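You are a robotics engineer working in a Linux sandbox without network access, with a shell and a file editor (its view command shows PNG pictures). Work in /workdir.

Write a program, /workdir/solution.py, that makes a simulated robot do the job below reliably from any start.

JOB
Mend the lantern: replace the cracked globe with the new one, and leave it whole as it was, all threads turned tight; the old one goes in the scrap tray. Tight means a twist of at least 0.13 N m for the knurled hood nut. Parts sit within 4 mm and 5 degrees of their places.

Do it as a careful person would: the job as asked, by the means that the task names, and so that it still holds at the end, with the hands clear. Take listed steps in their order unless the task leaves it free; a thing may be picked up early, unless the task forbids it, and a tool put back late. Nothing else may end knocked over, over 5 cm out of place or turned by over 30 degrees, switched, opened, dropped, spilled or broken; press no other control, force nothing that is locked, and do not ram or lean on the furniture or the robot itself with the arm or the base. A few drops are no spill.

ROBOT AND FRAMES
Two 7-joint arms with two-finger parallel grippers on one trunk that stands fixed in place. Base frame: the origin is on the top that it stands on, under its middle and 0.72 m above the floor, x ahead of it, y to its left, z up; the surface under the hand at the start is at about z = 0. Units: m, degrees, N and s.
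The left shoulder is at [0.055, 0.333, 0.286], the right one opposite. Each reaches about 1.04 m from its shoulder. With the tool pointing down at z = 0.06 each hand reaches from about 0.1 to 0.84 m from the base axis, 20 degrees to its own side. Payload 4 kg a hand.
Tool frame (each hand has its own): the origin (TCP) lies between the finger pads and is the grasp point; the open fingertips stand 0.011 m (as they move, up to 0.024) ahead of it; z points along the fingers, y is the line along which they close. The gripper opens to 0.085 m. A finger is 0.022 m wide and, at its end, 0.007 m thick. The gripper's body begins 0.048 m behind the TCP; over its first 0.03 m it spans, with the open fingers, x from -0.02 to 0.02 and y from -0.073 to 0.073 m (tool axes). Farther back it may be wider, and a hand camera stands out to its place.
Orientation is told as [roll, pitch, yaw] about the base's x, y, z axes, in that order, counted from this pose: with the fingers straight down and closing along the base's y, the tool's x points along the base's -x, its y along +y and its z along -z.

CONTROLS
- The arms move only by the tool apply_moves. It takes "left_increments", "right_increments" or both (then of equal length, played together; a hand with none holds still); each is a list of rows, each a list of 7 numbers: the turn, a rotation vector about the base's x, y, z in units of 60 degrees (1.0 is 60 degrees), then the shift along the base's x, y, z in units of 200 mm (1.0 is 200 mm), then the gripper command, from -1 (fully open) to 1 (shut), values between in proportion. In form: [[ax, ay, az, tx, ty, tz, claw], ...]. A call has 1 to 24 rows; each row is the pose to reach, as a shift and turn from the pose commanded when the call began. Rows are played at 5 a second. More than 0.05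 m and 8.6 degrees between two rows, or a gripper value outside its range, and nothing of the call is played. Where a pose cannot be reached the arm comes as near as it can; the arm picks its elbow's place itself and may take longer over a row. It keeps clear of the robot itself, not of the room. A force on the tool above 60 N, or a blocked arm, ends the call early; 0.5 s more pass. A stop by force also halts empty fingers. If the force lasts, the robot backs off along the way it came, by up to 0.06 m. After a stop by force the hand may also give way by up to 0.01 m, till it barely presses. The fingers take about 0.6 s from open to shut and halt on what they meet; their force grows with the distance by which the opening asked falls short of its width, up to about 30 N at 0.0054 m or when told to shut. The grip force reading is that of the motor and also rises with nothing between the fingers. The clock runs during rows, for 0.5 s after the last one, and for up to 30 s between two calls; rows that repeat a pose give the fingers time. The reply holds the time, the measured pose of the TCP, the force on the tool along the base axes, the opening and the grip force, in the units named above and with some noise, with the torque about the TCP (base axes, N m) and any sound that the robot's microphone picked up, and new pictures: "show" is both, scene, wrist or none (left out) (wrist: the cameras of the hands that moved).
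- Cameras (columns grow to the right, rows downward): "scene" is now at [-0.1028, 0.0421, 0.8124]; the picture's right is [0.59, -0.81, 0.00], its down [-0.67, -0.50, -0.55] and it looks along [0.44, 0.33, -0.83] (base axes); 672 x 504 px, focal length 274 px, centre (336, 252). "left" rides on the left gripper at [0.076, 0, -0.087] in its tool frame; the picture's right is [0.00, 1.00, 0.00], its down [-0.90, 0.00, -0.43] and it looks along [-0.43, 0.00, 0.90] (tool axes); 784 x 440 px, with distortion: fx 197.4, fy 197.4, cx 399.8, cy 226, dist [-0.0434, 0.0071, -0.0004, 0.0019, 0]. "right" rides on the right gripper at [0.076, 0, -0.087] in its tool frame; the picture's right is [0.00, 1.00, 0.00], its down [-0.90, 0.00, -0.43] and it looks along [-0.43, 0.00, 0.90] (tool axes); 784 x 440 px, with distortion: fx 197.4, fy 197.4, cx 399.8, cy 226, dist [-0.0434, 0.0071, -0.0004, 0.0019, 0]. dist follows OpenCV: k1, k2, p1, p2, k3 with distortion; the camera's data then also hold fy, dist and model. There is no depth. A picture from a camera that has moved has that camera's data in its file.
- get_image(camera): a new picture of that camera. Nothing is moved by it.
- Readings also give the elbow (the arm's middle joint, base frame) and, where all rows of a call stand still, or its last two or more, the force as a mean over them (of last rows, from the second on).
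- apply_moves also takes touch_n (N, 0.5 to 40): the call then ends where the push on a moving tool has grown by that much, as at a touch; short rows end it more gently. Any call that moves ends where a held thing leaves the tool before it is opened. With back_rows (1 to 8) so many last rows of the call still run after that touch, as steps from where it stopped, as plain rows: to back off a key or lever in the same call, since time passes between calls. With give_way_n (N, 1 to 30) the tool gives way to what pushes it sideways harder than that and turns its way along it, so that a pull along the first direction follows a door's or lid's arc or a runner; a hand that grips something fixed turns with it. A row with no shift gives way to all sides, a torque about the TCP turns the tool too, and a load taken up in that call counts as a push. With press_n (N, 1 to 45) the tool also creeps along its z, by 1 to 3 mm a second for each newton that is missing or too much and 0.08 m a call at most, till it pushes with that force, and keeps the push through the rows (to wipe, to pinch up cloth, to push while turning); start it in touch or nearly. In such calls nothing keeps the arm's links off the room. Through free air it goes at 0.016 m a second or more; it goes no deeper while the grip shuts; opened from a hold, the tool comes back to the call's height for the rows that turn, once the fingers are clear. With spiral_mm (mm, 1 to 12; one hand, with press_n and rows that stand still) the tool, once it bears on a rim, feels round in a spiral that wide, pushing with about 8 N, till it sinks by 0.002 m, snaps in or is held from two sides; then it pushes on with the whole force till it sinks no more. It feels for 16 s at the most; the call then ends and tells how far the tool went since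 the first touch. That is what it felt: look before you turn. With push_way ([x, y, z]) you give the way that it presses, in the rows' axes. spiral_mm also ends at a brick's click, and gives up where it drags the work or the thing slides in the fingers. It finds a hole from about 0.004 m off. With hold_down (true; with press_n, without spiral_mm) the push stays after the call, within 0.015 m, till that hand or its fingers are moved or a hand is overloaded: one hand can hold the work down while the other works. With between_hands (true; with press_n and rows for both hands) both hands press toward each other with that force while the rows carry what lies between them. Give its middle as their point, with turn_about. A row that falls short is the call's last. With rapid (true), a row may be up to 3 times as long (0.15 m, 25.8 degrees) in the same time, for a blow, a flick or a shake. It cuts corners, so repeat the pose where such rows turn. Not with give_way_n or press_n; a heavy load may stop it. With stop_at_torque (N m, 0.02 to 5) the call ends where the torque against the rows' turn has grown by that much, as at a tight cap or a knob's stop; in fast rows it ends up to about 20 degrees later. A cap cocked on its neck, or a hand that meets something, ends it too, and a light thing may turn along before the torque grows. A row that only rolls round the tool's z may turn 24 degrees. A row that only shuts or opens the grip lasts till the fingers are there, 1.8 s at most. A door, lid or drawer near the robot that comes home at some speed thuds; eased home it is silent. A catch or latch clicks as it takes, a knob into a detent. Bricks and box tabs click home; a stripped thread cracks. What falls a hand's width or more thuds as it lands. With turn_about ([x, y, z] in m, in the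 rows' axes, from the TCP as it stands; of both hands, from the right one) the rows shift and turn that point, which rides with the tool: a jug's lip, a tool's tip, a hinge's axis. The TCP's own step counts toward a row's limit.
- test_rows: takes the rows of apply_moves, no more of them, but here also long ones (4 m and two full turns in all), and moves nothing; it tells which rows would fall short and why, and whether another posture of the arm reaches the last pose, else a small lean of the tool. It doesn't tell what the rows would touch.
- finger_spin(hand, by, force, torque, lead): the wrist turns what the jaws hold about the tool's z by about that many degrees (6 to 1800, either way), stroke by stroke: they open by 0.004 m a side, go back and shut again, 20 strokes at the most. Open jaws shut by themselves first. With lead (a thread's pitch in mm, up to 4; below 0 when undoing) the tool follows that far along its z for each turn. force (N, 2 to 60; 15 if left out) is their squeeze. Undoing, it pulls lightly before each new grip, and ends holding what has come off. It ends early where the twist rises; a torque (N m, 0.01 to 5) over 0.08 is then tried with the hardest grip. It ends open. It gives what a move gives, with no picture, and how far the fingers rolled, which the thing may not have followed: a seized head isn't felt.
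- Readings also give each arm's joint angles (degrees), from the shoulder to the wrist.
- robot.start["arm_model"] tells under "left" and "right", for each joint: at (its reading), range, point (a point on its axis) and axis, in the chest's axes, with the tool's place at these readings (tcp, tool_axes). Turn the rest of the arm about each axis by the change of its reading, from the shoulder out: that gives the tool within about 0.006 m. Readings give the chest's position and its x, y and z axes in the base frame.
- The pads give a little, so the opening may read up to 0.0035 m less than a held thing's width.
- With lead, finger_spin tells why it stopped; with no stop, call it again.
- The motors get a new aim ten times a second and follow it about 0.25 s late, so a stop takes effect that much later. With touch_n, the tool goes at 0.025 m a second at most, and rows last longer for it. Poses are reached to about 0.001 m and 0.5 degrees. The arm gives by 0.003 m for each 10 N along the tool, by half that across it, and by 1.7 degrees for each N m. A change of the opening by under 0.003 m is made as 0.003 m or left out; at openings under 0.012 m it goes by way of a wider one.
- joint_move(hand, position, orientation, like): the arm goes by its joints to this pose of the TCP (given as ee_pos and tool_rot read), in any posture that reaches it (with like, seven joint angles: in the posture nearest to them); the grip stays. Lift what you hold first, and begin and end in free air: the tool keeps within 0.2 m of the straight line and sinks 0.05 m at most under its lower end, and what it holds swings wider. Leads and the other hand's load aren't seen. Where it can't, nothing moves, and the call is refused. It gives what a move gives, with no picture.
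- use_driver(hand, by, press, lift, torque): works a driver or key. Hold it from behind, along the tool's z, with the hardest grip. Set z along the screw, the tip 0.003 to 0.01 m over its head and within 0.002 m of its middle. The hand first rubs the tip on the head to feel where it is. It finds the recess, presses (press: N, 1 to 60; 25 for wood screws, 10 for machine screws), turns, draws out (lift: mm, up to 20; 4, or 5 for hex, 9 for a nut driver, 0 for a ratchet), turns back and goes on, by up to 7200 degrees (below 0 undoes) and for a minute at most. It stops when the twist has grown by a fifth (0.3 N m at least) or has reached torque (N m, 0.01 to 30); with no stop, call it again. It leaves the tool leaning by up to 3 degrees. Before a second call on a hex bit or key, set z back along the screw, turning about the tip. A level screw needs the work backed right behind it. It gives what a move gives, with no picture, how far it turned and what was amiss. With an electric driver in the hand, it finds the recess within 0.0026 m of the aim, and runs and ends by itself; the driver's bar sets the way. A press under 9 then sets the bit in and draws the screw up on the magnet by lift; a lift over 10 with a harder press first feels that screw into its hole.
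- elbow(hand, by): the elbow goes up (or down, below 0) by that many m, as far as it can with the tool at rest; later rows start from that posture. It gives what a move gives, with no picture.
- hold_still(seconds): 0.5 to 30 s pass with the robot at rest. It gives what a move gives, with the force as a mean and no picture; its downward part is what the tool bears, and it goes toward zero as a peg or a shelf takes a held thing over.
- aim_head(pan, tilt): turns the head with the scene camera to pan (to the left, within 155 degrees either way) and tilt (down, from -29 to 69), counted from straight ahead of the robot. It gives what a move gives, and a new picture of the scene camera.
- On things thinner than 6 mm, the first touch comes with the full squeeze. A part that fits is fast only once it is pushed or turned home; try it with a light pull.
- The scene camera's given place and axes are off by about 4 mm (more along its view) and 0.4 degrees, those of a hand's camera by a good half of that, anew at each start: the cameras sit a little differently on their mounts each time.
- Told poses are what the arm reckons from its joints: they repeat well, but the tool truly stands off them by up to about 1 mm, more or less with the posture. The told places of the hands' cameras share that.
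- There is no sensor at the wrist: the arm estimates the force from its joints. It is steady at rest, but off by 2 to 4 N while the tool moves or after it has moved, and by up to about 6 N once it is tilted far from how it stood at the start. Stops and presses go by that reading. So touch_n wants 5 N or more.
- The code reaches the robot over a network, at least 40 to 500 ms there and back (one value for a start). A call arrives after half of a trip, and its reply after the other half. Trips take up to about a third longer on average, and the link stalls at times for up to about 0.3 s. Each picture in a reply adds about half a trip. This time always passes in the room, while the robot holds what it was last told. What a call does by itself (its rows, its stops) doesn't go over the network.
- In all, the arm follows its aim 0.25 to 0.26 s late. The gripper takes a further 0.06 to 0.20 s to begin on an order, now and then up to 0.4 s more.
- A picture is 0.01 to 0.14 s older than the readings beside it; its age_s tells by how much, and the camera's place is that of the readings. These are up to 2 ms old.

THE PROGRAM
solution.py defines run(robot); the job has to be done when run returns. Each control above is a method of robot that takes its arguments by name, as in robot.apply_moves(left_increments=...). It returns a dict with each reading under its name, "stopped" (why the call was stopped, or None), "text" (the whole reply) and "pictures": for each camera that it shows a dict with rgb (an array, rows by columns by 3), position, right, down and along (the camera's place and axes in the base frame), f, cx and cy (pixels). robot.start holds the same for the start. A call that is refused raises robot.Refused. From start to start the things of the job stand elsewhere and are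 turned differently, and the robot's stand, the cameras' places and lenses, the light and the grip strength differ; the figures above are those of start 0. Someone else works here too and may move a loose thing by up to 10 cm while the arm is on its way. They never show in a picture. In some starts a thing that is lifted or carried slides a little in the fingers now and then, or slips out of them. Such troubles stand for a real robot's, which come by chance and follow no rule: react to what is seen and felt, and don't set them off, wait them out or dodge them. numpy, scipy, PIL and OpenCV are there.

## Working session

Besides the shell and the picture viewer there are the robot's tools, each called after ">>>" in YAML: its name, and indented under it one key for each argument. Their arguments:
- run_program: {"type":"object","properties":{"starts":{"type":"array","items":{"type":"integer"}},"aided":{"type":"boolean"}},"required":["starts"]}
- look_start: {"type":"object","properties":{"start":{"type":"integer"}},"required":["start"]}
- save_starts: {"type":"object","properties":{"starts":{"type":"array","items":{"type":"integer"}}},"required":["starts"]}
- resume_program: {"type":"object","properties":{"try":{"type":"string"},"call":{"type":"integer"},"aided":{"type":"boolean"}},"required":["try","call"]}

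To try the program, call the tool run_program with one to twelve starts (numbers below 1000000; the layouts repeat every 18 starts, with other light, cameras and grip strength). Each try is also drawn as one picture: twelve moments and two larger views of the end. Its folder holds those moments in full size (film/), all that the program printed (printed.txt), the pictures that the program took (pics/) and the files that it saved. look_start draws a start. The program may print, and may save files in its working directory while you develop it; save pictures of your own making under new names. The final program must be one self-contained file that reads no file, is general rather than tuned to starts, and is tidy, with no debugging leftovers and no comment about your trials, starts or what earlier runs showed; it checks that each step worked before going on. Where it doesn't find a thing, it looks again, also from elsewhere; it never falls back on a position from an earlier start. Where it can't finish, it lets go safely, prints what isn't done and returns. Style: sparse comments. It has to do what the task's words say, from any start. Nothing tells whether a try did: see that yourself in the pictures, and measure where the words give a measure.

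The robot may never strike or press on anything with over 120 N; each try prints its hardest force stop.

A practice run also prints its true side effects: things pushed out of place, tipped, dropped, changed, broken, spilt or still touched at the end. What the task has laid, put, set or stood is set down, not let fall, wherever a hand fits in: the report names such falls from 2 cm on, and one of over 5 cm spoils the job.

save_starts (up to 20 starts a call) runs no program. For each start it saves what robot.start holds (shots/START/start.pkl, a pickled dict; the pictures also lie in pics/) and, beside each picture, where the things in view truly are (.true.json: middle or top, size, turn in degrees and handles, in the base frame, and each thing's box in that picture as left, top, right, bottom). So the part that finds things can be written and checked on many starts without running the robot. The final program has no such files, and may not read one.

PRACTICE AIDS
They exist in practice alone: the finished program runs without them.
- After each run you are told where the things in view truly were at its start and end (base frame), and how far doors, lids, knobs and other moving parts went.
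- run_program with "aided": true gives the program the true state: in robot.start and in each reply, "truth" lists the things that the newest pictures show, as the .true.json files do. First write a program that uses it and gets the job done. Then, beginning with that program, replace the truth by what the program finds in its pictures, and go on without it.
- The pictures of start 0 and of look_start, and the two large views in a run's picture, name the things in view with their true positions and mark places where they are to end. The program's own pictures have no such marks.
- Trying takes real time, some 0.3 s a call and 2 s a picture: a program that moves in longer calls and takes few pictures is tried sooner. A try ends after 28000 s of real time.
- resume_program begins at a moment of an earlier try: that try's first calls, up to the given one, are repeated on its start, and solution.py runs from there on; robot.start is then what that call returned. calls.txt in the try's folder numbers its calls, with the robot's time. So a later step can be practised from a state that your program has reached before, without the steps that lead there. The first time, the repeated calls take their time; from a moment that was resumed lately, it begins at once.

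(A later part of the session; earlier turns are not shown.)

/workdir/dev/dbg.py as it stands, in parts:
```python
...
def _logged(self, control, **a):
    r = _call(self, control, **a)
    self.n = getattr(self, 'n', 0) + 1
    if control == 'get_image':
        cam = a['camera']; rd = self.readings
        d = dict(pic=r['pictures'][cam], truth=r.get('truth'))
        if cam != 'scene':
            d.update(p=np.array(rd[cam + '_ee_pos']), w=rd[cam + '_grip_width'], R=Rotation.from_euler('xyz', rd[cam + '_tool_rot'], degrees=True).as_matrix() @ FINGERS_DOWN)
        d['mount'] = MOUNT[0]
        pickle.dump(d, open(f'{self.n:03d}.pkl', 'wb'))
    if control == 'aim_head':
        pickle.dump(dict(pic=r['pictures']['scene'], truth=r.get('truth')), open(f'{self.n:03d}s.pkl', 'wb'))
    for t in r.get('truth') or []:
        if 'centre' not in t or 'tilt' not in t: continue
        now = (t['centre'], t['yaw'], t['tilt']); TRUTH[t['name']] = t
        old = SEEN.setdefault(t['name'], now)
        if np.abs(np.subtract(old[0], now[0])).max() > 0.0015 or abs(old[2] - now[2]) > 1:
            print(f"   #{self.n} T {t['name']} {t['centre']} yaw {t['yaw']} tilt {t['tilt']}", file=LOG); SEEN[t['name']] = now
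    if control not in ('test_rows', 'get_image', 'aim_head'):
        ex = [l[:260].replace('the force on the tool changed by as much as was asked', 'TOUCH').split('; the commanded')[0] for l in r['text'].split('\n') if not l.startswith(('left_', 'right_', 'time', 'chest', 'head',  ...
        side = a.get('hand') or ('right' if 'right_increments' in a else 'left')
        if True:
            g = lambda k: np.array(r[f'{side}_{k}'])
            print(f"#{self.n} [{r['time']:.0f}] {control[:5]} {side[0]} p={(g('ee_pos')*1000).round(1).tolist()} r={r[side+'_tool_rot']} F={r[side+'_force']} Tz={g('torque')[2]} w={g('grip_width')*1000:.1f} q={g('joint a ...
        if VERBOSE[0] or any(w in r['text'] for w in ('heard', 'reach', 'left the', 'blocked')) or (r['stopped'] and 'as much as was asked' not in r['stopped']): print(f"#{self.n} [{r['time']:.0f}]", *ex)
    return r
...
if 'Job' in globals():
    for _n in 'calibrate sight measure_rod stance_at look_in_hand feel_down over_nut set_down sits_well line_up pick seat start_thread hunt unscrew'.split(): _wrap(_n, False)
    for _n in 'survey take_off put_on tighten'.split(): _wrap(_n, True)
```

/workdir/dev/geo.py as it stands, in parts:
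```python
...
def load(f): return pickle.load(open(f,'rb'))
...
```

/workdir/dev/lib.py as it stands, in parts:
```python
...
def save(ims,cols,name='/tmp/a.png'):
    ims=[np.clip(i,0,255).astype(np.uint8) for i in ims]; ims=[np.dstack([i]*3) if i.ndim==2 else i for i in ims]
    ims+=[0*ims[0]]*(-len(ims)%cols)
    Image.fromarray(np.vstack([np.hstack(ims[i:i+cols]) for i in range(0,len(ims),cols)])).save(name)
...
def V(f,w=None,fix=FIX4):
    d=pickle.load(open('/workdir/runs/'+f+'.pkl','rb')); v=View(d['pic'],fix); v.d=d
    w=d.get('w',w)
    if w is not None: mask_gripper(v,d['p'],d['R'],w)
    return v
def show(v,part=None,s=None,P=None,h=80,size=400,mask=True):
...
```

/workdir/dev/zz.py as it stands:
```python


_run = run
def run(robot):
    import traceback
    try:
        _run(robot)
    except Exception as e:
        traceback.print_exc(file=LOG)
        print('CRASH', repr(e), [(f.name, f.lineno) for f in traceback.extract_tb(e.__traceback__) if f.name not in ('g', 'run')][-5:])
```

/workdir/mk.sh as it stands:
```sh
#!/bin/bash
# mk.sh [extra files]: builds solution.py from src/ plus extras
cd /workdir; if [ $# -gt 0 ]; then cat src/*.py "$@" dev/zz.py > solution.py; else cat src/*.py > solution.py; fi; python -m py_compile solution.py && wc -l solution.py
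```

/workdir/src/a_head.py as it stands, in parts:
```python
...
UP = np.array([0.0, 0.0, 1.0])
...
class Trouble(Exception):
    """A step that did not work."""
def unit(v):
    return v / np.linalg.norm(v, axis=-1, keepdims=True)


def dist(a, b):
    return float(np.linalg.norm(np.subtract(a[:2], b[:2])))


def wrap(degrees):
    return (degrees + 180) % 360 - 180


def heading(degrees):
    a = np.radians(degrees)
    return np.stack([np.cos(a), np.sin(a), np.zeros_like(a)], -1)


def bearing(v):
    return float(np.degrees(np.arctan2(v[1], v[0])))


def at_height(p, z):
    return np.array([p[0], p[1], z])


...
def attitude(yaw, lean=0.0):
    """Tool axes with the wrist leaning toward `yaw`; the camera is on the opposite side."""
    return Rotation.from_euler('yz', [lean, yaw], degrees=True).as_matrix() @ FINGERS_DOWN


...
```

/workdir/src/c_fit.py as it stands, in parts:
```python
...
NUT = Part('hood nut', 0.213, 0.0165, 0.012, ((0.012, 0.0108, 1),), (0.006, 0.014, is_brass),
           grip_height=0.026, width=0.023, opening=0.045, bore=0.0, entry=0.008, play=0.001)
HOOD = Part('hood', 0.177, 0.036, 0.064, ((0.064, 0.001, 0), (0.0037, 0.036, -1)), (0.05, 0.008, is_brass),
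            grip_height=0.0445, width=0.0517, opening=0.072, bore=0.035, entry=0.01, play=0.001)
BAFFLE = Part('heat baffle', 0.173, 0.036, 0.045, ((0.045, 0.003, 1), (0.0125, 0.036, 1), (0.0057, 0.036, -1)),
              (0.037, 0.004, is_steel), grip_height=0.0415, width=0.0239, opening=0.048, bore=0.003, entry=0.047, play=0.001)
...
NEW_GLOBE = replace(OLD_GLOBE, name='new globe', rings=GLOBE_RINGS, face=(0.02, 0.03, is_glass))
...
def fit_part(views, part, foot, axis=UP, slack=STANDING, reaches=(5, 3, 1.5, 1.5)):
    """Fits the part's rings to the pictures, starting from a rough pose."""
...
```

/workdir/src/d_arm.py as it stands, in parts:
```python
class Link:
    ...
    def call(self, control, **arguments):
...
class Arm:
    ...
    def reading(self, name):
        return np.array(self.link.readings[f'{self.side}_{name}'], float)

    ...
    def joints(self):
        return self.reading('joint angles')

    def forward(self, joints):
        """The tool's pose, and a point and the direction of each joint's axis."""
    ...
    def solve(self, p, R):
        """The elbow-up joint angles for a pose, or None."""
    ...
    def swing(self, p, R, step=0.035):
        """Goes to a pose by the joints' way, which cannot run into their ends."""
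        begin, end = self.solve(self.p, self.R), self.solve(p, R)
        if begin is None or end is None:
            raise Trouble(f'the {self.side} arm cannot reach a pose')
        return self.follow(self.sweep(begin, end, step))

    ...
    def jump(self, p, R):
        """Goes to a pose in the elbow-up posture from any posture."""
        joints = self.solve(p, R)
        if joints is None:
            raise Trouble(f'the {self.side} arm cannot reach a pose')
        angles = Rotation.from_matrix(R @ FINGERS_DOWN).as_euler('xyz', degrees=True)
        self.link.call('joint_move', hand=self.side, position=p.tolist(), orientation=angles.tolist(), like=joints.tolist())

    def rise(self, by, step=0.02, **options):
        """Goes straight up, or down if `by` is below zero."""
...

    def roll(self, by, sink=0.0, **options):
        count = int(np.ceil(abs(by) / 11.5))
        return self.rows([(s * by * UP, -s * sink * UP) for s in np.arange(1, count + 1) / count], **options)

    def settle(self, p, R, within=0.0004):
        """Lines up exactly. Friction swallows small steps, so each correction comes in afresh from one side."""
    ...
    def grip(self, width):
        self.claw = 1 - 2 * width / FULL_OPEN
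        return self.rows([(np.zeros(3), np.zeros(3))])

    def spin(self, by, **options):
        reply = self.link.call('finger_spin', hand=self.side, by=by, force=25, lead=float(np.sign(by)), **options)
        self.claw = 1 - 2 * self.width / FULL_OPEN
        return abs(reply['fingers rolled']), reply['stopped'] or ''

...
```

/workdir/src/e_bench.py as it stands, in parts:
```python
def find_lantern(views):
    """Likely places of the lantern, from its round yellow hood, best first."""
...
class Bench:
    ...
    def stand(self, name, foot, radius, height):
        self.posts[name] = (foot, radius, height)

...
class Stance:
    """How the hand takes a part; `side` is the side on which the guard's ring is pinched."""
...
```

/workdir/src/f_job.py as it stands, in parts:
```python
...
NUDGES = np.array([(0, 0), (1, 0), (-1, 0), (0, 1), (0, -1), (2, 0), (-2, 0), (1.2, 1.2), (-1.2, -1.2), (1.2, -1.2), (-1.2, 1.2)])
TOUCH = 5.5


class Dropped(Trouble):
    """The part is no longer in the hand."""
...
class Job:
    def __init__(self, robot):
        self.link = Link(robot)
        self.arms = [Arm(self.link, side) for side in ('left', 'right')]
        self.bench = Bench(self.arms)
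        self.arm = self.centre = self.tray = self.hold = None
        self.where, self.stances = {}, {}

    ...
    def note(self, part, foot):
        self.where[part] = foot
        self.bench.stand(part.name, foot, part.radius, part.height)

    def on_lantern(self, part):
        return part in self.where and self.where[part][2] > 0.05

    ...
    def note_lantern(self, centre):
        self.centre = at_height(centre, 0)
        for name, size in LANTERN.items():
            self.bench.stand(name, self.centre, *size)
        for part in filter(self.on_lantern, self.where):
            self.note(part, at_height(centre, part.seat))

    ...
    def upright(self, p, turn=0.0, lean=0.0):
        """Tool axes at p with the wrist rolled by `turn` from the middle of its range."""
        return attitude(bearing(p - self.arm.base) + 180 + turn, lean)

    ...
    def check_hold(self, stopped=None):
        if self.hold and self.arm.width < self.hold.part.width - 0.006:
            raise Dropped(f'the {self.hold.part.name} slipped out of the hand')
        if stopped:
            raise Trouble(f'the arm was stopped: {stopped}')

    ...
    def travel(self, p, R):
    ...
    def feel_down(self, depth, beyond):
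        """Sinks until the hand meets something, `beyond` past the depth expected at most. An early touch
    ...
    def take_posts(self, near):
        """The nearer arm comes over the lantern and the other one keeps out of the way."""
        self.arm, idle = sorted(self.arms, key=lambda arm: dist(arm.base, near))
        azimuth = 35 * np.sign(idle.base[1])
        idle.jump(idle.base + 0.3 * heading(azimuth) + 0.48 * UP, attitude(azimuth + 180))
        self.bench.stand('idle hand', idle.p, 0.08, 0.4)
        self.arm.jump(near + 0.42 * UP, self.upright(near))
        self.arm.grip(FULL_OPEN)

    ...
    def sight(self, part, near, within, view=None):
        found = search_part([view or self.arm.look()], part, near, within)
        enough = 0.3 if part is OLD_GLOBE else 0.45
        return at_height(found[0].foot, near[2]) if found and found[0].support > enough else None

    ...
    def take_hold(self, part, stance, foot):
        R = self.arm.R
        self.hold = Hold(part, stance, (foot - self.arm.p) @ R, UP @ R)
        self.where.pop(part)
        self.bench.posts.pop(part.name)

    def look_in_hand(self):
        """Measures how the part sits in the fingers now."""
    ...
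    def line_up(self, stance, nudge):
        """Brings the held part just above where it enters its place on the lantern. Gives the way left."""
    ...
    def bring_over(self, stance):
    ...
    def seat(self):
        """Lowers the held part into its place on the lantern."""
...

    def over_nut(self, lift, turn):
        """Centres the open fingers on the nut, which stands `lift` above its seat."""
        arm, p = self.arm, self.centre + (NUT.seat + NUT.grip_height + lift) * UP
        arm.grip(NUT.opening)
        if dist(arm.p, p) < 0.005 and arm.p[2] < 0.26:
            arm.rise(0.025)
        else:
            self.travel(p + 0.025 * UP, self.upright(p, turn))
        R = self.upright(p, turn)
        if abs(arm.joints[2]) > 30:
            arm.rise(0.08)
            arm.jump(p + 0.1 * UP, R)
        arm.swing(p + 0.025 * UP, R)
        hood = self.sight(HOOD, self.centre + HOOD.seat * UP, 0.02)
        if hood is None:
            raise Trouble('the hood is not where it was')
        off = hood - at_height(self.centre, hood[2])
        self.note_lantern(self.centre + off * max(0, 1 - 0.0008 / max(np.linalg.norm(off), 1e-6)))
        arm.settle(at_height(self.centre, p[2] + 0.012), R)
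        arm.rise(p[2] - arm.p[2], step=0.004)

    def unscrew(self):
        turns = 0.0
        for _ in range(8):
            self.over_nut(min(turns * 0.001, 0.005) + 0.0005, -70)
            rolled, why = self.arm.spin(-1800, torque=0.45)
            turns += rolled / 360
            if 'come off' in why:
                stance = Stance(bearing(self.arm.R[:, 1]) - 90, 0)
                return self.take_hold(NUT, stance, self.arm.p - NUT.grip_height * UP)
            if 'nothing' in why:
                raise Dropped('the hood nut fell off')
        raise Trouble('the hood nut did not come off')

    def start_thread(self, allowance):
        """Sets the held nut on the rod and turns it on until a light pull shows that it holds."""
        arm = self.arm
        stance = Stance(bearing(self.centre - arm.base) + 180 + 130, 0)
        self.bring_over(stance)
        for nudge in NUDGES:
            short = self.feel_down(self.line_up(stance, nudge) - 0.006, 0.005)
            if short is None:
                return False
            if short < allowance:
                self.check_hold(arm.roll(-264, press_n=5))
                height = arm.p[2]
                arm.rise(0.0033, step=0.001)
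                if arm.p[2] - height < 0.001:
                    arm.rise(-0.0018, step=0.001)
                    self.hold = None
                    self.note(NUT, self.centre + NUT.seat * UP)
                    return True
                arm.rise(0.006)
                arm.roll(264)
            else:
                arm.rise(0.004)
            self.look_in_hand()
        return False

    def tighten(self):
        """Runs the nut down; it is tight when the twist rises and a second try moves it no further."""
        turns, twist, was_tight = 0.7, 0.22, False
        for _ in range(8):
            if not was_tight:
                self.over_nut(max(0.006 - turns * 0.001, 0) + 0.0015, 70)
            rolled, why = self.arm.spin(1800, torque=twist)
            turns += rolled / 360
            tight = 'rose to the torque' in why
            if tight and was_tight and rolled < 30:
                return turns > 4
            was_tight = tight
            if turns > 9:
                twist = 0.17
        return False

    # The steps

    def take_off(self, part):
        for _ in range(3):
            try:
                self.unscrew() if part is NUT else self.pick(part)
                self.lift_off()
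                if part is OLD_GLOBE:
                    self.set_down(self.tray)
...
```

```bash
cd /workdir && python - <<'E'
p='src/f_job.py'; s=open(p).read()
s=s.replace('''        azimuth = 35 * np.sign(idle.base[1])
        idle.jump(idle.base + 0.3 * heading(azimuth) + 0.48 * UP, attitude(azimuth + 180))
        self.bench.stand('idle hand', idle.p, 0.08, 0.4)
''','''        idle.jump(idle.base + [0.27, 0, 0.48], attitude(180))
        self.bench.stand('idle hand', idle.p, 0.08, 0.4)
        self.bench.stand('idle arm', idle.base, 0.07, 0.8)
''')
s=s.replace("return part in self.where and self.where[part][2] > 0.05","return part in self.where and float(self.where[part][2]) > 0.05")
a=s.index("    def over_nut("); b=s.index("    def start_thread(")
s=s[:a]+'''    def over_nut(self, lift, turn):
        """Centres the open fingers on the nut, which stands `lift` above its seat."""
        arm, p = self.arm, self.centre + (NUT.seat + NUT.grip_height + lift) * UP
        R = self.upright(p, turn)
        arm.grip(NUT.opening)
        if dist(arm.p, p) < 0.005 and arm.p[2] < 0.26:
            arm.rise(0.025)
            arm.swing(p + 0.025 * UP, R)
        else:
            self.travel(p + 0.025 * UP, R)
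        hood = self.sight(HOOD, self.centre + HOOD.seat * UP, 0.02)
        if hood is None:
            raise Trouble('the hood is not where it was')
        off = hood - at_height(self.centre, hood[2])
        self.note_lantern(self.centre + off * max(0, 1 - 0.0008 / max(np.linalg.norm(off), 1e-6)))
        arm.settle(at_height(self.centre, p[2] + 0.012), R)
        arm.rise(p[2] - arm.p[2], step=0.004)

    def pinch_nut(self):
        self.arm.grip(0)
        if abs(self.arm.width - NUT.width) > 0.004:
            raise Dropped('the hood nut is not between the fingers')

    def nut_comes_away(self):
        """Pulls lightly; the hand rises only if the nut is off its thread."""
        arm, height = self.arm, self.arm.p[2]
        arm.rise(0.003, step=0.001)
        if arm.p[2] - height > 0.0013:
            return True
        arm.rise(-0.003, step=0.001)
        return False

    def unscrew(self):
        arm, self.turns = self.arm, 0.0
        self.over_nut(0.0005, -STROKE / 2)
        while self.turns < 12:
            self.pinch_nut()
            self.check_hold(arm.roll(STROKE, lift=PITCH * STROKE / 360))
            self.turns += STROKE / 360
            if self.nut_comes_away():
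                return self.take_hold(NUT, Stance(bearing(arm.R[:, 1]) - 90, 0), arm.p - NUT.grip_height * UP)
            arm.grip(0.035)
            self.check_hold(arm.roll(-STROKE))
        raise Trouble('the hood nut did not come off')

'''+s[b:]
a=s.index("    def start_thread("); b=s.index("    # The steps")
s=s[:a]+'''    def start_thread(self, allowance):
        """Sets the held nut on the rod and turns it on until a light pull shows that it holds."""
        arm = self.arm
        stance = Stance(bearing(self.centre - arm.base) + 180 + 130, 0)
        self.bring_over(stance)
        for nudge in NUDGES:
            short = self.feel_down(self.line_up(stance, nudge) - 0.006, 0.005)
            if short is None:
                return False
            if short < allowance:
                self.check_hold(arm.roll(-264, press_n=5))
                arm.rise(0.0015)
                if not self.nut_comes_away():
                    self.hold = None
                    self.note(NUT, self.centre + NUT.seat * UP)
                    return True
                arm.rise(0.006)
                arm.roll(264)
            else:
                arm.rise(0.004)
            self.look_in_hand()
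        return False

    def tighten(self):
        """Runs the nut down; it is tight when the twist rises and a second try moves it no further."""
        arm, turns = self.arm, 264 / 360
        self.over_nut(0.0058, STROKE / 2)
        while turns + STROKE / 360 < min(self.turns, 7) - 1.5:
            self.pinch_nut()
            stopped = arm.roll(-STROKE, lift=-PITCH * STROKE / 360, stop_at_torque=0.3)
            arm.grip(0.035)
            if stopped:
                break
            arm.roll(STROKE)
            turns += STROKE / 360
        twist, was_tight = 0.22, False
        self.over_nut(max(0.006 - turns * PITCH, 0) + 0.0005, 75)
        for _ in range(20):
            rolled, why = arm.spin(150, torque=twist)
            turns += rolled / 360
            tight = 'rose to the torque' in why
            if tight and was_tight and rolled < 30:
                return turns > 4
            was_tight = tight
            arm.roll(wrap(bearing(self.upright(self.centre)[:, 1]) - bearing(arm.R[:, 1])) + 75)
            if turns > 9:
                twist = 0.17
        return False

'''+s[b:]
s=s.replace("TOUCH = 5.5\n","TOUCH = 5.5\nSTROKE = 240\nPITCH = 0.001\n")
s=s.replace("self.where, self.stances = {}, {}","self.where, self.stances, self.turns = {}, {}, 0.0")
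open(p,'w').write(s)
p='src/d_arm.py'; s=open(p).read()
s=s.replace("def roll(self, by, sink=0.0, **options):","def roll(self, by, lift=0.0, **options):").replace("(s * by * UP, -s * sink * UP)","(s * by * UP, s * lift * UP)")
open(p,'w').write(s)
p='dev/dbg.py'; s=open(p).read()
s=s.replace("start_thread hunt unscrew'","start_thread hunt unscrew nut_comes_away'")
s=s.replace("""ex = [l[:260]""","""ex = [l[:200]""").replace("'left joints', 'right joints'","'left joints', 'right joints', 'hardest', 'stops so'")
open(p,'w').write(s)
E
./mk.sh dev/dbg.py
```

```text
1247 solution.py
```

>>> run_program:
  starts: [0,1,4,5,7,8]
  aided: true

```text
start 0: the program ran to its end; ended at 788 s after 357 calls; force stops 0; side effects: none; picture: runs/021_start0/film.png
truly, at the start (base frame, m): globe middle [0.153, 0.187, 0.039], turned 76.0 degrees; globe guard middle [0.255, 0.283, 0.132], turned -135.0 degrees; lantern hood middle [0.255, 0.283, 0.195], turned -135.0 degrees; knurled hood nut middle [0.255, 0.283, 0.221], turned -135.0 degrees; cracked globe middle [0.255, 0.283, 0.129], turned -135.0 degrees; scrap top [0.453, 0.509, 0.004], turned -135.0 degrees; lantern leaflet middle [0.37, 0.014, 0.133], turned -133.0 degrees
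truly, at the end (base frame, m): globe middle [0.256, 0.282, 0.129], turned 158.0 degrees; globe guard middle [0.257, 0.282, 0.132], turned -138.0 degrees; lantern hood middle [0.255, 0.283, 0.195], turned -135.0 degrees; knurled hood nut middle [0.255, 0.282, 0.221], turned 83.0 degrees; cracked globe middle [0.452, 0.508, 0.043], turned -107.0 degrees; scrap top [0.453, 0.509, 0.004], turned -135.0 degrees; storm lantern middle [0.256, 0.284, 0.11], turned -136.0 degrees; lantern leaflet middle [0.37, 0.014, 0.133], turned -133.0 degrees
#29 [64] survey() -> None C [254.6,282.3,0.0] tray [451.9,508.1,4.0] globe [153.1,185.9,0.0]
#105 [255] take_off(hood nut) -> None
#123 [287] take_off(hood) -> None
#138 [315] take_off(heat baffle) -> None
#156 [349] take_off(globe guard) -> None
#174 [384] take_off(cracked globe) -> None
#205 [436] put_on(new globe) -> None
#232 [485] put_on(globe guard) -> None
#259 [528] put_on(heat baffle) -> None
#283 [567] put_on(hood) -> None
#308 [614] put_on(hood nut) -> None
#353 [771] fingers rolled: 21.0 strokes: 2 stopped: the twist at the wrist rose to the torque asked for
#355 [784] fingers rolled: 1.0 strokes: 2 stopped: the twist at the wrist rose to the torque asked for
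#355 [784] tighten() -> True
tight True

start 1: the program ran to its end; ended at 482 s after 243 calls; force stops 0; side effects: none; picture: runs/021_start1/film.png
truly, at the start (base frame, m): globe middle [0.493, 0.244, 0.039], turned 142.0 degrees; globe guard middle [0.311, 0.142, 0.132], turned 45.0 degrees; lantern hood middle [0.311, 0.142, 0.195], turned 45.0 degrees; knurled hood nut middle [0.311, 0.142, 0.221], turned 45.0 degrees; cracked globe middle [0.311, 0.142, 0.129], turned 45.0 degrees; scrap top [0.113, -0.085, 0.004], turned 45.0 degrees; lantern leaflet middle [0.355, 0.539, 0.133], turned 58.0 degrees; storm lantern middle [0.309, 0.14, 0.11], turned 45.0 degrees
truly, at the end (base frame, m): globe middle [0.31, 0.143, 0.129], turned -103.0 degrees; globe guard middle [0.45, 0.141, 0.042], turned 86.0 degrees; heat baffle middle [0.332, -0.019, 0.018], turned 30.0 degrees; lantern hood middle [0.55, 0.401, 0.018], turned 90.0 degrees; knurled hood nut middle [0.431, 0.062, 0.008], turned 166.0 degrees; cracked globe middle [0.117, -0.083, 0.043], turned -144.0 degrees; scrap top [0.113, -0.085, 0.004], turned 45.0 degrees; storm lantern middle [0.309, 0.14, 0.11], turned 45.0 degrees
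#29 [60] survey() -> None C [310.9,141.1,0.0] tray [115.1,-84.6,4.0] globe [493.3,244.2,0.0]
#103 [236] take_off(hood nut) -> None
#120 [265] take_off(hood) -> None
#140 [299] take_off(heat baffle) -> None
#159 [333] take_off(globe guard) -> None
#179 [370] take_off(cracked globe) -> None
CRASH Trouble('the new globe was not found') [('put_on', 1151), ('pick', 926), ('hunt', 856)]

start 4: the program ran to its end; ended at 876 s after 361 calls; force stops 0; side effects: none; picture: runs/021_start4/film.png
truly, at the start (base frame, m): globe middle [0.581, 0.36, 0.039], turned 144.0 degrees; globe guard middle [0.382, 0.212, 0.132], turned 45.0 degrees; lantern hood middle [0.382, 0.212, 0.195], turned 45.0 degrees; knurled hood nut middle [0.382, 0.212, 0.221], turned 45.0 degrees; cracked globe middle [0.382, 0.212, 0.129], turned 45.0 degrees; scrap top [0.184, -0.014, 0.004], turned 45.0 degrees; storm lantern middle [0.38, 0.21, 0.11], turned 45.0 degrees; lantern leaflet middle [0.407, 0.552, 0.133], turned 39.0 degrees; scrap tray middle [0.184, -0.014, 0.015], turned 45.0 degrees
truly, at the end (base frame, m): globe middle [0.382, 0.212, 0.129], turned 110.0 degrees; globe guard middle [0.381, 0.214, 0.132], turned 46.0 degrees; lantern hood middle [0.383, 0.212, 0.195], turned 45.0 degrees; knurled hood nut middle [0.382, 0.212, 0.221], turned 16.0 degrees; cracked globe middle [0.178, -0.015, 0.043], turned -155.0 degrees; scrap top [0.184, -0.014, 0.004], turned 45.0 degrees; storm lantern middle [0.38, 0.21, 0.11], turned 45.0 degrees
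#29 [70] survey() -> None C [381.4,212.4,0.0] tray [180.4,-12.6,4.0] globe [580.4,360.3,0.0]
#99 [259] take_off(hood nut) -> None
#116 [293] take_off(hood) -> None
#134 [327] take_off(heat baffle) -> None
#153 [366] take_off(globe guard) -> None
#177 [416] take_off(cracked globe) -> None
#207 [480] put_on(new globe) -> None
#235 [533] put_on(globe guard) -> None
#263 [584] put_on(heat baffle) -> None
#288 [632] put_on(hood) -> None
#309 [674] put_on(hood nut) -> None
#357 [858] fingers rolled: 114.0 strokes: 3 stopped: the twist at the wrist rose to the torque asked for
#359 [872] fingers rolled: 12.0 strokes: 2 stopped: the twist at the wrist rose to the torque asked for
#359 [872] tighten() -> True
tight True

start 5: the program ran to its end; ended at 293 s after 131 calls; force stops 0; side effects: sl baffle is still touched; picture: runs/021_start5/film.png
truly, at the start (base frame, m): globe middle [0.181, 0.296, 0.039], turned -3.0 degrees; globe guard middle [0.12, 0.12, 0.132], turned 90.0 degrees; lantern hood middle [0.12, 0.12, 0.195], turned 90.0 degrees; knurled hood nut middle [0.12, 0.12, 0.221], turned 90.0 degrees; cracked globe middle [0.12, 0.12, 0.129], turned 90.0 degrees; scrap top [0.14, -0.18, 0.004], turned 90.0 degrees
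truly, at the end (base frame, m): globe middle [0.181, 0.296, 0.039], turned -3.0 degrees; globe guard middle [0.119, 0.12, 0.132], turned 89.0 degrees; heat baffle middle [0.119, 0.121, 0.261], turned 84.0 degrees; lantern hood middle [0.179, 0.621, 0.018], turned -128.0 degrees; knurled hood nut middle [0.241, 0.04, 0.008], turned -143.0 degrees; cracked globe middle [0.12, 0.12, 0.129], turned 90.0 degrees; scrap top [0.14, -0.18, 0.004], turned 90.0 degrees; storm lantern middle [0.12, 0.117, 0.11], turned 90.0 degrees; lantern leaflet middle [-0.123, 0.365, 0.133], turned 83.0 degrees; scrap tray middle [0.14, -0.18, 0.015], turned 90.0 degrees
#27 [55] survey() -> None C [119.9,120.4,0.0] tray [139.4,-178.1,4.0] globe [180.4,296.3,0.0]
#103 [240] take_off(hood nut) -> None
#119 [270] take_off(hood) -> None
CRASH Trouble('there is no clear way for the arm') [('take_off', 1130), ('park', 980), ('set_down', 958), ('travel', 748)]

start 7: the program ran to its end; ended at 347 s after 150 calls; force stops 0; side effects: none; picture: runs/021_start7/film.png
truly, at the start (base frame, m): globe middle [0.105, 0.122, 0.039], turned 74.0 degrees; globe guard middle [0.255, 0.354, 0.132], turned -135.0 degrees; lantern hood middle [0.255, 0.354, 0.195], turned -135.0 degrees; knurled hood nut middle [0.255, 0.354, 0.221], turned -135.0 degrees; cracked globe middle [0.255, 0.354, 0.129], turned -135.0 degrees; scrap top [0.453, 0.58, 0.004], turned -135.0 degrees; lantern leaflet middle [0.407, 0.115, 0.133], turned -138.0 degrees; storm lantern middle [0.256, 0.355, 0.11], turned -135.0 degrees
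truly, at the end (base frame, m): globe middle [0.105, 0.122, 0.039], turned 74.0 degrees; globe guard middle [0.255, 0.353, 0.132], turned -135.0 degrees; heat baffle middle [0.255, 0.353, 0.191], turned -135.0 degrees; lantern hood middle [0.613, 0.393, 0.018], turned -134.0 degrees; knurled hood nut middle [0.394, 0.393, 0.008], turned -26.0 degrees; cracked globe middle [0.255, 0.353, 0.129], turned -135.0 degrees; scrap top [0.453, 0.58, 0.004], turned -135.0 degrees; storm lantern middle [0.256, 0.355, 0.11], turned -135.0 degrees; lantern leaflet middle [0.407, 0.115, 0.133], turned -138.0 degrees
#29 [64] survey() -> None C [255.0,353.7,0.0] tray [452.3,579.4,4.0] globe [106.9,122.0,0.0]
#105 [260] take_off(hood nut) -> None
#121 [288] take_off(hood) -> None
CRASH Trouble('the heat baffle was not found') [('take_off', 1125), ('pick', 926), ('hunt', 856)]

start 8: the program ran to its end; ended at 842 s after 392 calls; force stops 0; side effects: none; picture: runs/021_start8/film.png
truly, at the start (base frame, m): globe middle [0.194, 0.154, 0.039], turned 111.0 degrees; globe guard middle [0.212, -0.042, 0.132], turned 135.0 degrees; lantern hood middle [0.212, -0.042, 0.195], turned 135.0 degrees; knurled hood nut middle [0.212, -0.042, 0.221], turned 135.0 degrees; cracked globe middle [0.212, -0.042, 0.129], turned 135.0 degrees; scrap top [0.438, -0.241, 0.004], turned 135.0 degrees; storm lantern middle [0.214, -0.044, 0.11], turned 135.0 degrees; scrap tray middle [0.438, -0.241, 0.015], turned 135.0 degrees
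truly, at the end (base frame, m): globe middle [0.213, -0.042, 0.129], turned 88.0 degrees; globe guard middle [0.212, -0.043, 0.132], turned 132.0 degrees; lantern hood middle [0.212, -0.041, 0.195], turned 136.0 degrees; knurled hood nut middle [0.212, -0.042, 0.221], turned -2.0 degrees; cracked globe middle [0.441, -0.241, 0.043], turned -55.0 degrees; scrap top [0.438, -0.241, 0.004], turned 135.0 degrees; storm lantern middle [0.214, -0.044, 0.11], turned 135.0 degrees
#27 [62] survey() -> None C [211.9,-42.2,0.0] tray [439.9,-237.2,4.0] globe [194.1,153.3,0.0]
#100 [244] take_off(hood nut) -> None
#118 [276] take_off(hood) -> None
#137 [309] take_off(heat baffle) -> None
#155 [343] take_off(globe guard) -> None
#177 [386] take_off(cracked globe) -> None
#210 [445] put_on(new globe) -> None
#241 [500] put_on(globe guard) -> None
#271 [547] put_on(heat baffle) -> None
#316 [618] put_on(hood) -> None
#341 [664] put_on(hood nut) -> None
#388 [823] fingers rolled: 21.0 strokes: 2 stopped: the twist at the wrist rose to the torque asked for
#390 [838] fingers rolled: 22.0 strokes: 2 stopped: the twist at the wrist rose to the torque asked for
#390 [838] tighten() -> True
tight True
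```

```bash
cd /workdir
sed -n '/put_on(hood nut)/,$p' runs/021_start8/log.txt | grep -v "apply" | cut -c1-200 | tail -22; echo; sed -n '/take_off(cracked/,$p' runs/021_start1/log.txt | grep -v "^  File\|^    \|apply" | cut -c1-170 | head -50
```

```text
#341 [664] put_on(hood nut) -> None
#346 [675] sight(hood,[211.9,-42.3,177.0],0.0200) -> [212.6,-42.8,177.0]
#351 [685] over_nut(0.0058,120.0000) -> None C [211.9,-42.3,0.0]
   #357 T knurled hood nut [0.212, -0.042, 0.225] yaw 8.0 tilt 0
   #368 T lantern hood [0.212, -0.041, 0.195] yaw 136.0 tilt 0
   #369 T knurled hood nut [0.212, -0.042, 0.223] yaw 9.0 tilt 0
#379 [769] sight(hood,[211.9,-42.3,177.0],0.0200) -> [212.0,-41.1,177.0]
#381 [773] over_nut(0.0018,75) -> None C [212.0,-41.9,0.0]
#382 [781] finge r p=[212.1,-42.1,240.4] r=[-0.1,0.2,167.2] F=[1.0,-0.2,-0.5] Tz=0.1 w=35.7 q=[35,9,-31,112,5,61,-81] fingers rolled: 150.0 strokes: 2
#384 [794] finge r p=[211.8,-42.0,240.0] r=[-0.1,-0.2,167.3] F=[1.3,-0.6,-0.5] Tz=0.06 w=34.5 q=[37,9,-28,112,4,61,-80] fingers rolled: 150.0 strokes: 2
   #386 T knurled hood nut [0.212, -0.042, 0.221] yaw 39.0 tilt 0
#386 [806] finge r p=[211.8,-42.1,240.2] r=[0.2,0.2,167.1] F=[1.1,-1.2,-2.5] Tz=0.04 w=35.7 q=[40,8,-25,112,4,61,-80] fingers rolled: 150.0 strokes: 2
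#388 [823] finge r p=[211.8,-41.8,239.8] r=[0.2,0.3,-78.0] F=[1.3,0.0,-0.8] Tz=0.1 w=35.7 q=[28,10,-39,112,7,61,32] fingers rolled: 21.0 strokes: 2 stopped: the twist at the wrist rose to the torque a
#390 [838] finge r p=[211.8,-42.3,239.3] r=[0.0,0.3,-69.2] F=[1.7,-1.9,-1.6] Tz=0.07 w=36.3 q=[27,10,-40,112,7,61,41] fingers rolled: 22.0 strokes: 2 stopped: the twist at the wrist rose to the torque
#390 [838] tighten() -> True

#179 [370] take_off(cracked globe) -> None
#186 [382] measure_rod() -> None C [310.3,141.5,0.0]
#186 [382] stance_at(new globe,[493.3,244.2,0.0]) -> St(89,35,0)
#190 [389] sight(new globe,[493.3,244.2,0.0],0.1400) -> [492.9,243.8,0.0]
#193 [392] sight(new globe,[492.9,243.8,0.0],0.0200) -> [492.9,243.7,0.0]
#195 [396] feel_down(0.0403,0) -> None
#196 [398] pick(new globe) -> None
   #197 T globe [0.492, 0.244, 0.074] yaw 142.0 tilt 0
#198 [400] look_in_hand() -> <[492.6,244.0,33.1] t0.2 s0.94> foot [-38.7,0.4,54.2] ax [32.8,0.1,-47.0]
#198 [400] stance_at(new globe,[310.3,141.5,90.0],St(89,35,0)) -> St(-157,35,0)
   #199 T globe [0.492, 0.244, 0.334] yaw 142.0 tilt 0
   #200 T globe [0.309, 0.153, 0.326] yaw -106.0 tilt 7
   #201 T globe [0.31, 0.143, 0.334] yaw -103.0 tilt 0
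   #202 T globe [0.31, 0.143, 0.287] yaw -103.0 tilt 0
#203 [411] look_in_hand() -> <[309.5,142.5,245.6] t0.1 s0.00> foot [-38.7,0.4,54.2] ax [32.8,0.1,-47.0]
   #204 T globe [0.31, 0.143, 0.277] yaw -103.0 tilt 0
   #205 T globe [0.31, 0.143, 0.177] yaw -103.0 tilt 0
   #206 T globe [0.311, 0.143, 0.154] yaw -103.0 tilt 1
   #207 T globe [0.31, 0.142, 0.147] yaw -103.0 tilt 0
#207 [420] line_up(St(-157,35,0),..) -> 0.0157
   #208 T globe [0.31, 0.143, 0.129] yaw -103.0 tilt 0
#208 [423] feel_down(0.0157,0.0060) -> -0.0021
#210 [426] seat() -> True
#211 [426] sits_well(new globe) -> False
#211 [426] stance_at(new globe,[310.3,141.5,90.0]) -> St(-157,35,0)
#216 [430] sight(new globe,[310.3,141.5,90.0],0.0200) -> None
Traceback (most recent call last):
<run_path>.Trouble: the new globe was not found
```

View /workdir/runs/021_start0/film.png

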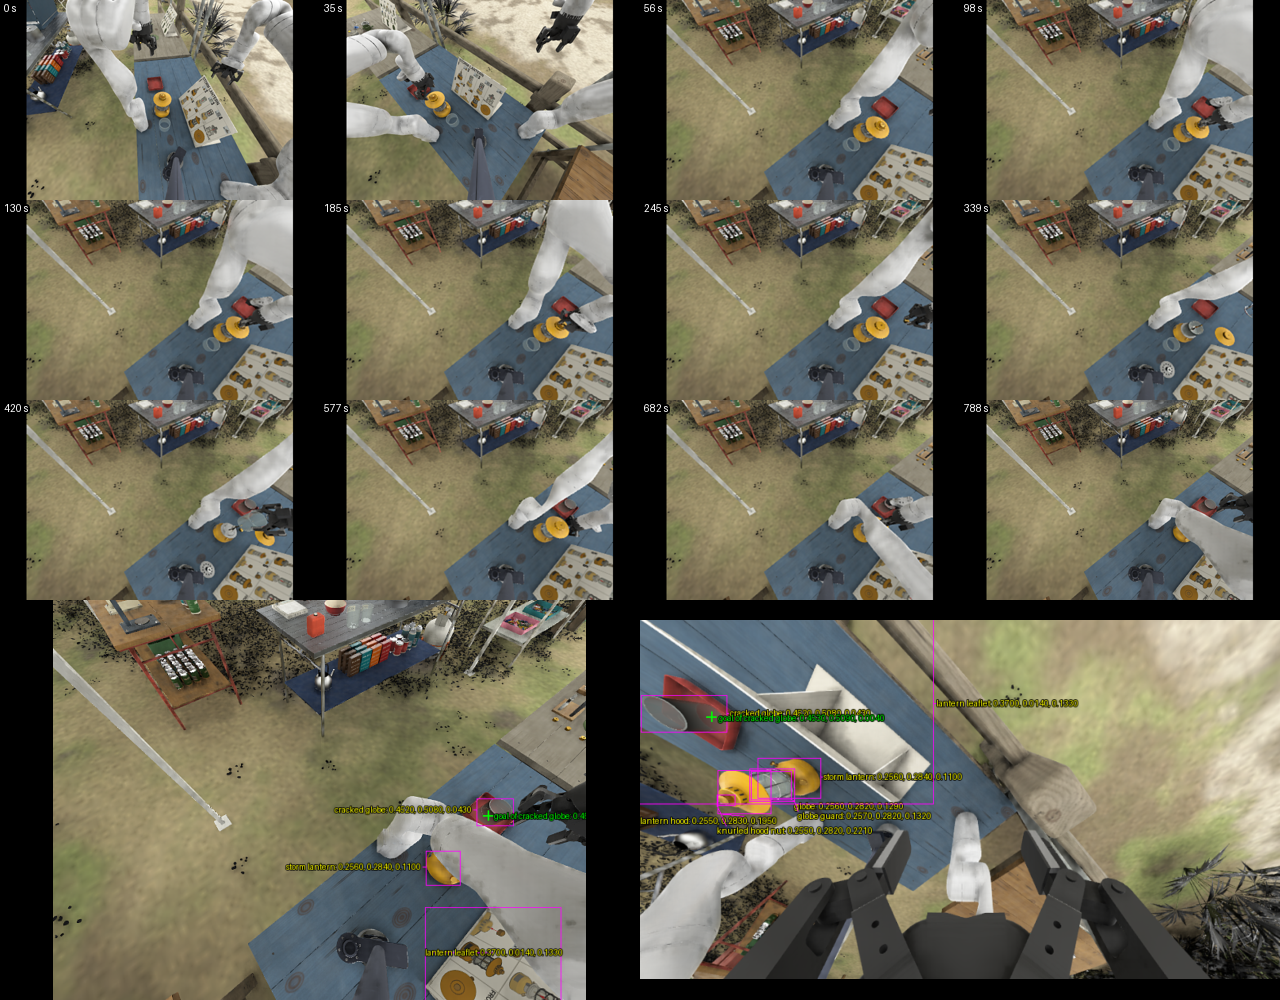

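```bash
cd /workdir && for r in 0 4 8; do echo $r; grep -o "^#[0-9]* .*q=\[[-0-9,]*\]" runs/021_start$r/log.txt | python -c "
import sys,re
L=[(l.split()[0],re.search(r'q=\[(.*)\]',l).group(1).split(',')) for l in sys.stdin]
print(' '.join(f'{n}:{q[2]}/{q[6]}' for n,q in L[::7]))"; done; python - <<'E'
exec(open('/workdir/dev/lib.py').read())
ims=[]
for f,part,foot in (('021_start1/203',NEW_GLOBE,[.31,.143,.248]),('021_start1/211',NEW_GLOBE,[.31,.143,.09]),('021_start1/216',NEW_GLOBE,[.31,.143,.09])):
    d=pickle.load(open('runs/'+f+'.pkl','rb')); v=V(f,fix=d['mount']); s=fit_part([v],part,np.array(foot)); ims.append(show(v,part,s,h=130,size=500)); print(s)
import re
L=open('runs/021_start7/log.txt').read()
m=re.findall(r'#(\d+) \[\d+\] sight\(heat baffle.*',L); print(m); f=f'021_start7/{int(m[0]):03d}'
d=pickle.load(open('runs/'+f+'.pkl','rb')); v=V(f,fix=d['mount']); s=fit_part([v],BAFFLE,np.array([.255,.3535,.173])); ims.append(show(v,BAFFLE,s,h=130,size=500)); print(s)
save(ims,4)
E
```

```text
0
#2:0/0 #16:-10/-83 #28:-13/-118 #37:7/118 #44:8/118 #51:9/118 #58:-24/-111 #65:-24/-111 #72:-24/-111 #79:-23/-111 #86:8/117 #93:9/117 #102:-12/-13 #110:-19/8 #118:-15/-10 #127:-21/5 #136:-26/-131 #144:-41/-143 #153:-18/-101 #160:-38/-160 #169:-11/-138 #177:-22/-81 #187:-37/-14 #196:-12/-3 #204:-13/-5 #215:21/-80 #224:7/-125 #233:6/-136 #242:27/-78 #253:50/-32 #261:33/-106 #272:128/-37 #281:55/-31 #291:137/-57 #300:133/-70 #307:153/154 #315:140/-34 #322:150/141 #329:148/142 #336:143/-26 #344:135/-7 #351:135/109
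4
#2:2/0 #16:9/-89 #28:3/-117 #37:-12/118 #44:-12/118 #51:-12/117 #58:14/-117 #65:13/-117 #72:14/-117 #79:13/-117 #86:-11/118 #94:13/-48 #102:-1/0 #111:9/4 #119:-2/-1 #128:0/0 #136:0/0 #144:5/-116 #153:3/-128 #161:9/-133 #170:-11/146 #177:-12/146 #187:67/-64 #196:75/-61 #204:80/-60 #213:59/13 #223:58/-79 #232:77/-71 #241:53/11 #251:41/30 #260:53/16 #270:48/18 #281:56/10 #289:53/11 #299:70/-30 #307:29/140 #315:63/-104 #322:24/126 #329:23/125 #336:60/-104 #344:51/-64 #351:-8/74 #358:2/-74
8
#2:0/0 #16:-13/90 #28:-12/116 #36:-27/116 #43:-27/115 #50:-24/116 #57:-5/-121 #64:-4/-120 #71:-26/116 #78:-23/116 #85:-24/116 #92:-25/118 #101:-5/26 #109:-6/0 #118:3/3 #126:-7/-2 #135:-9/-39 #143:-78/74 #152:-54/56 #159:-78/76 #168:-44/-61 #176:-23/-168 #186:-62/-104 #195:-92/36 #204:-109/14 #212:-119/17 #223:-84/21 #231:-123/13 #239:-103/7 #249:-86/-32 #259:-63/-60 #267:-85/-31 #277:-83/-30 #286:-51/-46 #295:-80/-32 #303:-79/-30 #311:-78/-30 #319:-65/-12 #329:-72/-6 #337:-108/68 #344:-66/1 #352:-92/77 #359:-90/79 #366:-32/-126 #373:-30/-127 #381:-72/51 #388:-39/32
Sighting(foot=array([0.31, 0.14, 0.25]), axis=array([ 0., -0.,  1.]), support=0.0)
Sighting(foot=array([0.31, 0.14, 0.09]), axis=array([0., 0., 1.]), support=0.0)
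Sighting(foot=array([0.31, 0.14, 0.09]), axis=array([0., 0., 1.]), support=0.0)
['124']
Sighting(foot=array([0.26, 0.35, 0.17]), axis=array([-0., -0.,  1.]), support=0.37719298245614036)
```

View /tmp/a.png

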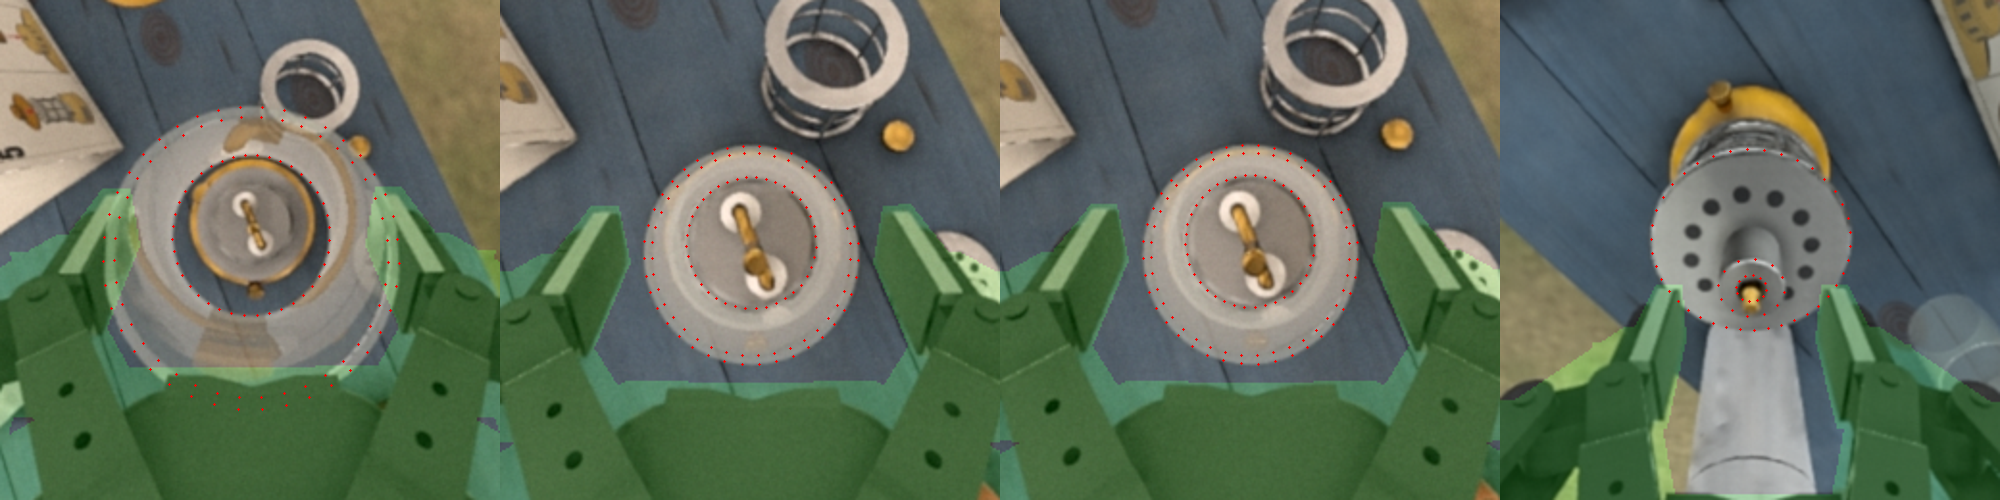

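```bash
cd /workdir && cat > dev/e13.py <<'E'


def run(robot):
    job = Job(robot)
    near, _ = job.find_lantern()
    arm = job.arm
    def rep(tag):
        q = arm.solve(arm.p, arm.R); e = arm.forward(q)[2][3]
        print(tag, f"t {job.link.readings['time']:.0f}", arm.joints.round().astype(int).tolist(), 'dev', round(float(np.linalg.norm(e - arm.reading('elbow'))), 3), (arm.p * 1000).round(1).tolist())
    for k in range(2):
        for turn, lean, out in ((140, 35, 0), (0, 0, 0.2), (-140, 35, 0), (-60, 35, 0.1), (100, 0, 0)):
            p = near + 0.36 * UP + out * unit(near - arm.base)
            try: arm.swing(p, job.upright(p, turn, lean))
            except Trouble as e: print(e)
            rep(f'{turn} {lean}')
            if k == 1:
                r = job.link.call('elbow', hand=arm.side, by=0.3); rep('   elbow')
    print(r['text'][-300:])
E
./mk.sh dev/dbg.py dev/e13.py
```

```text
1265 solution.py
```

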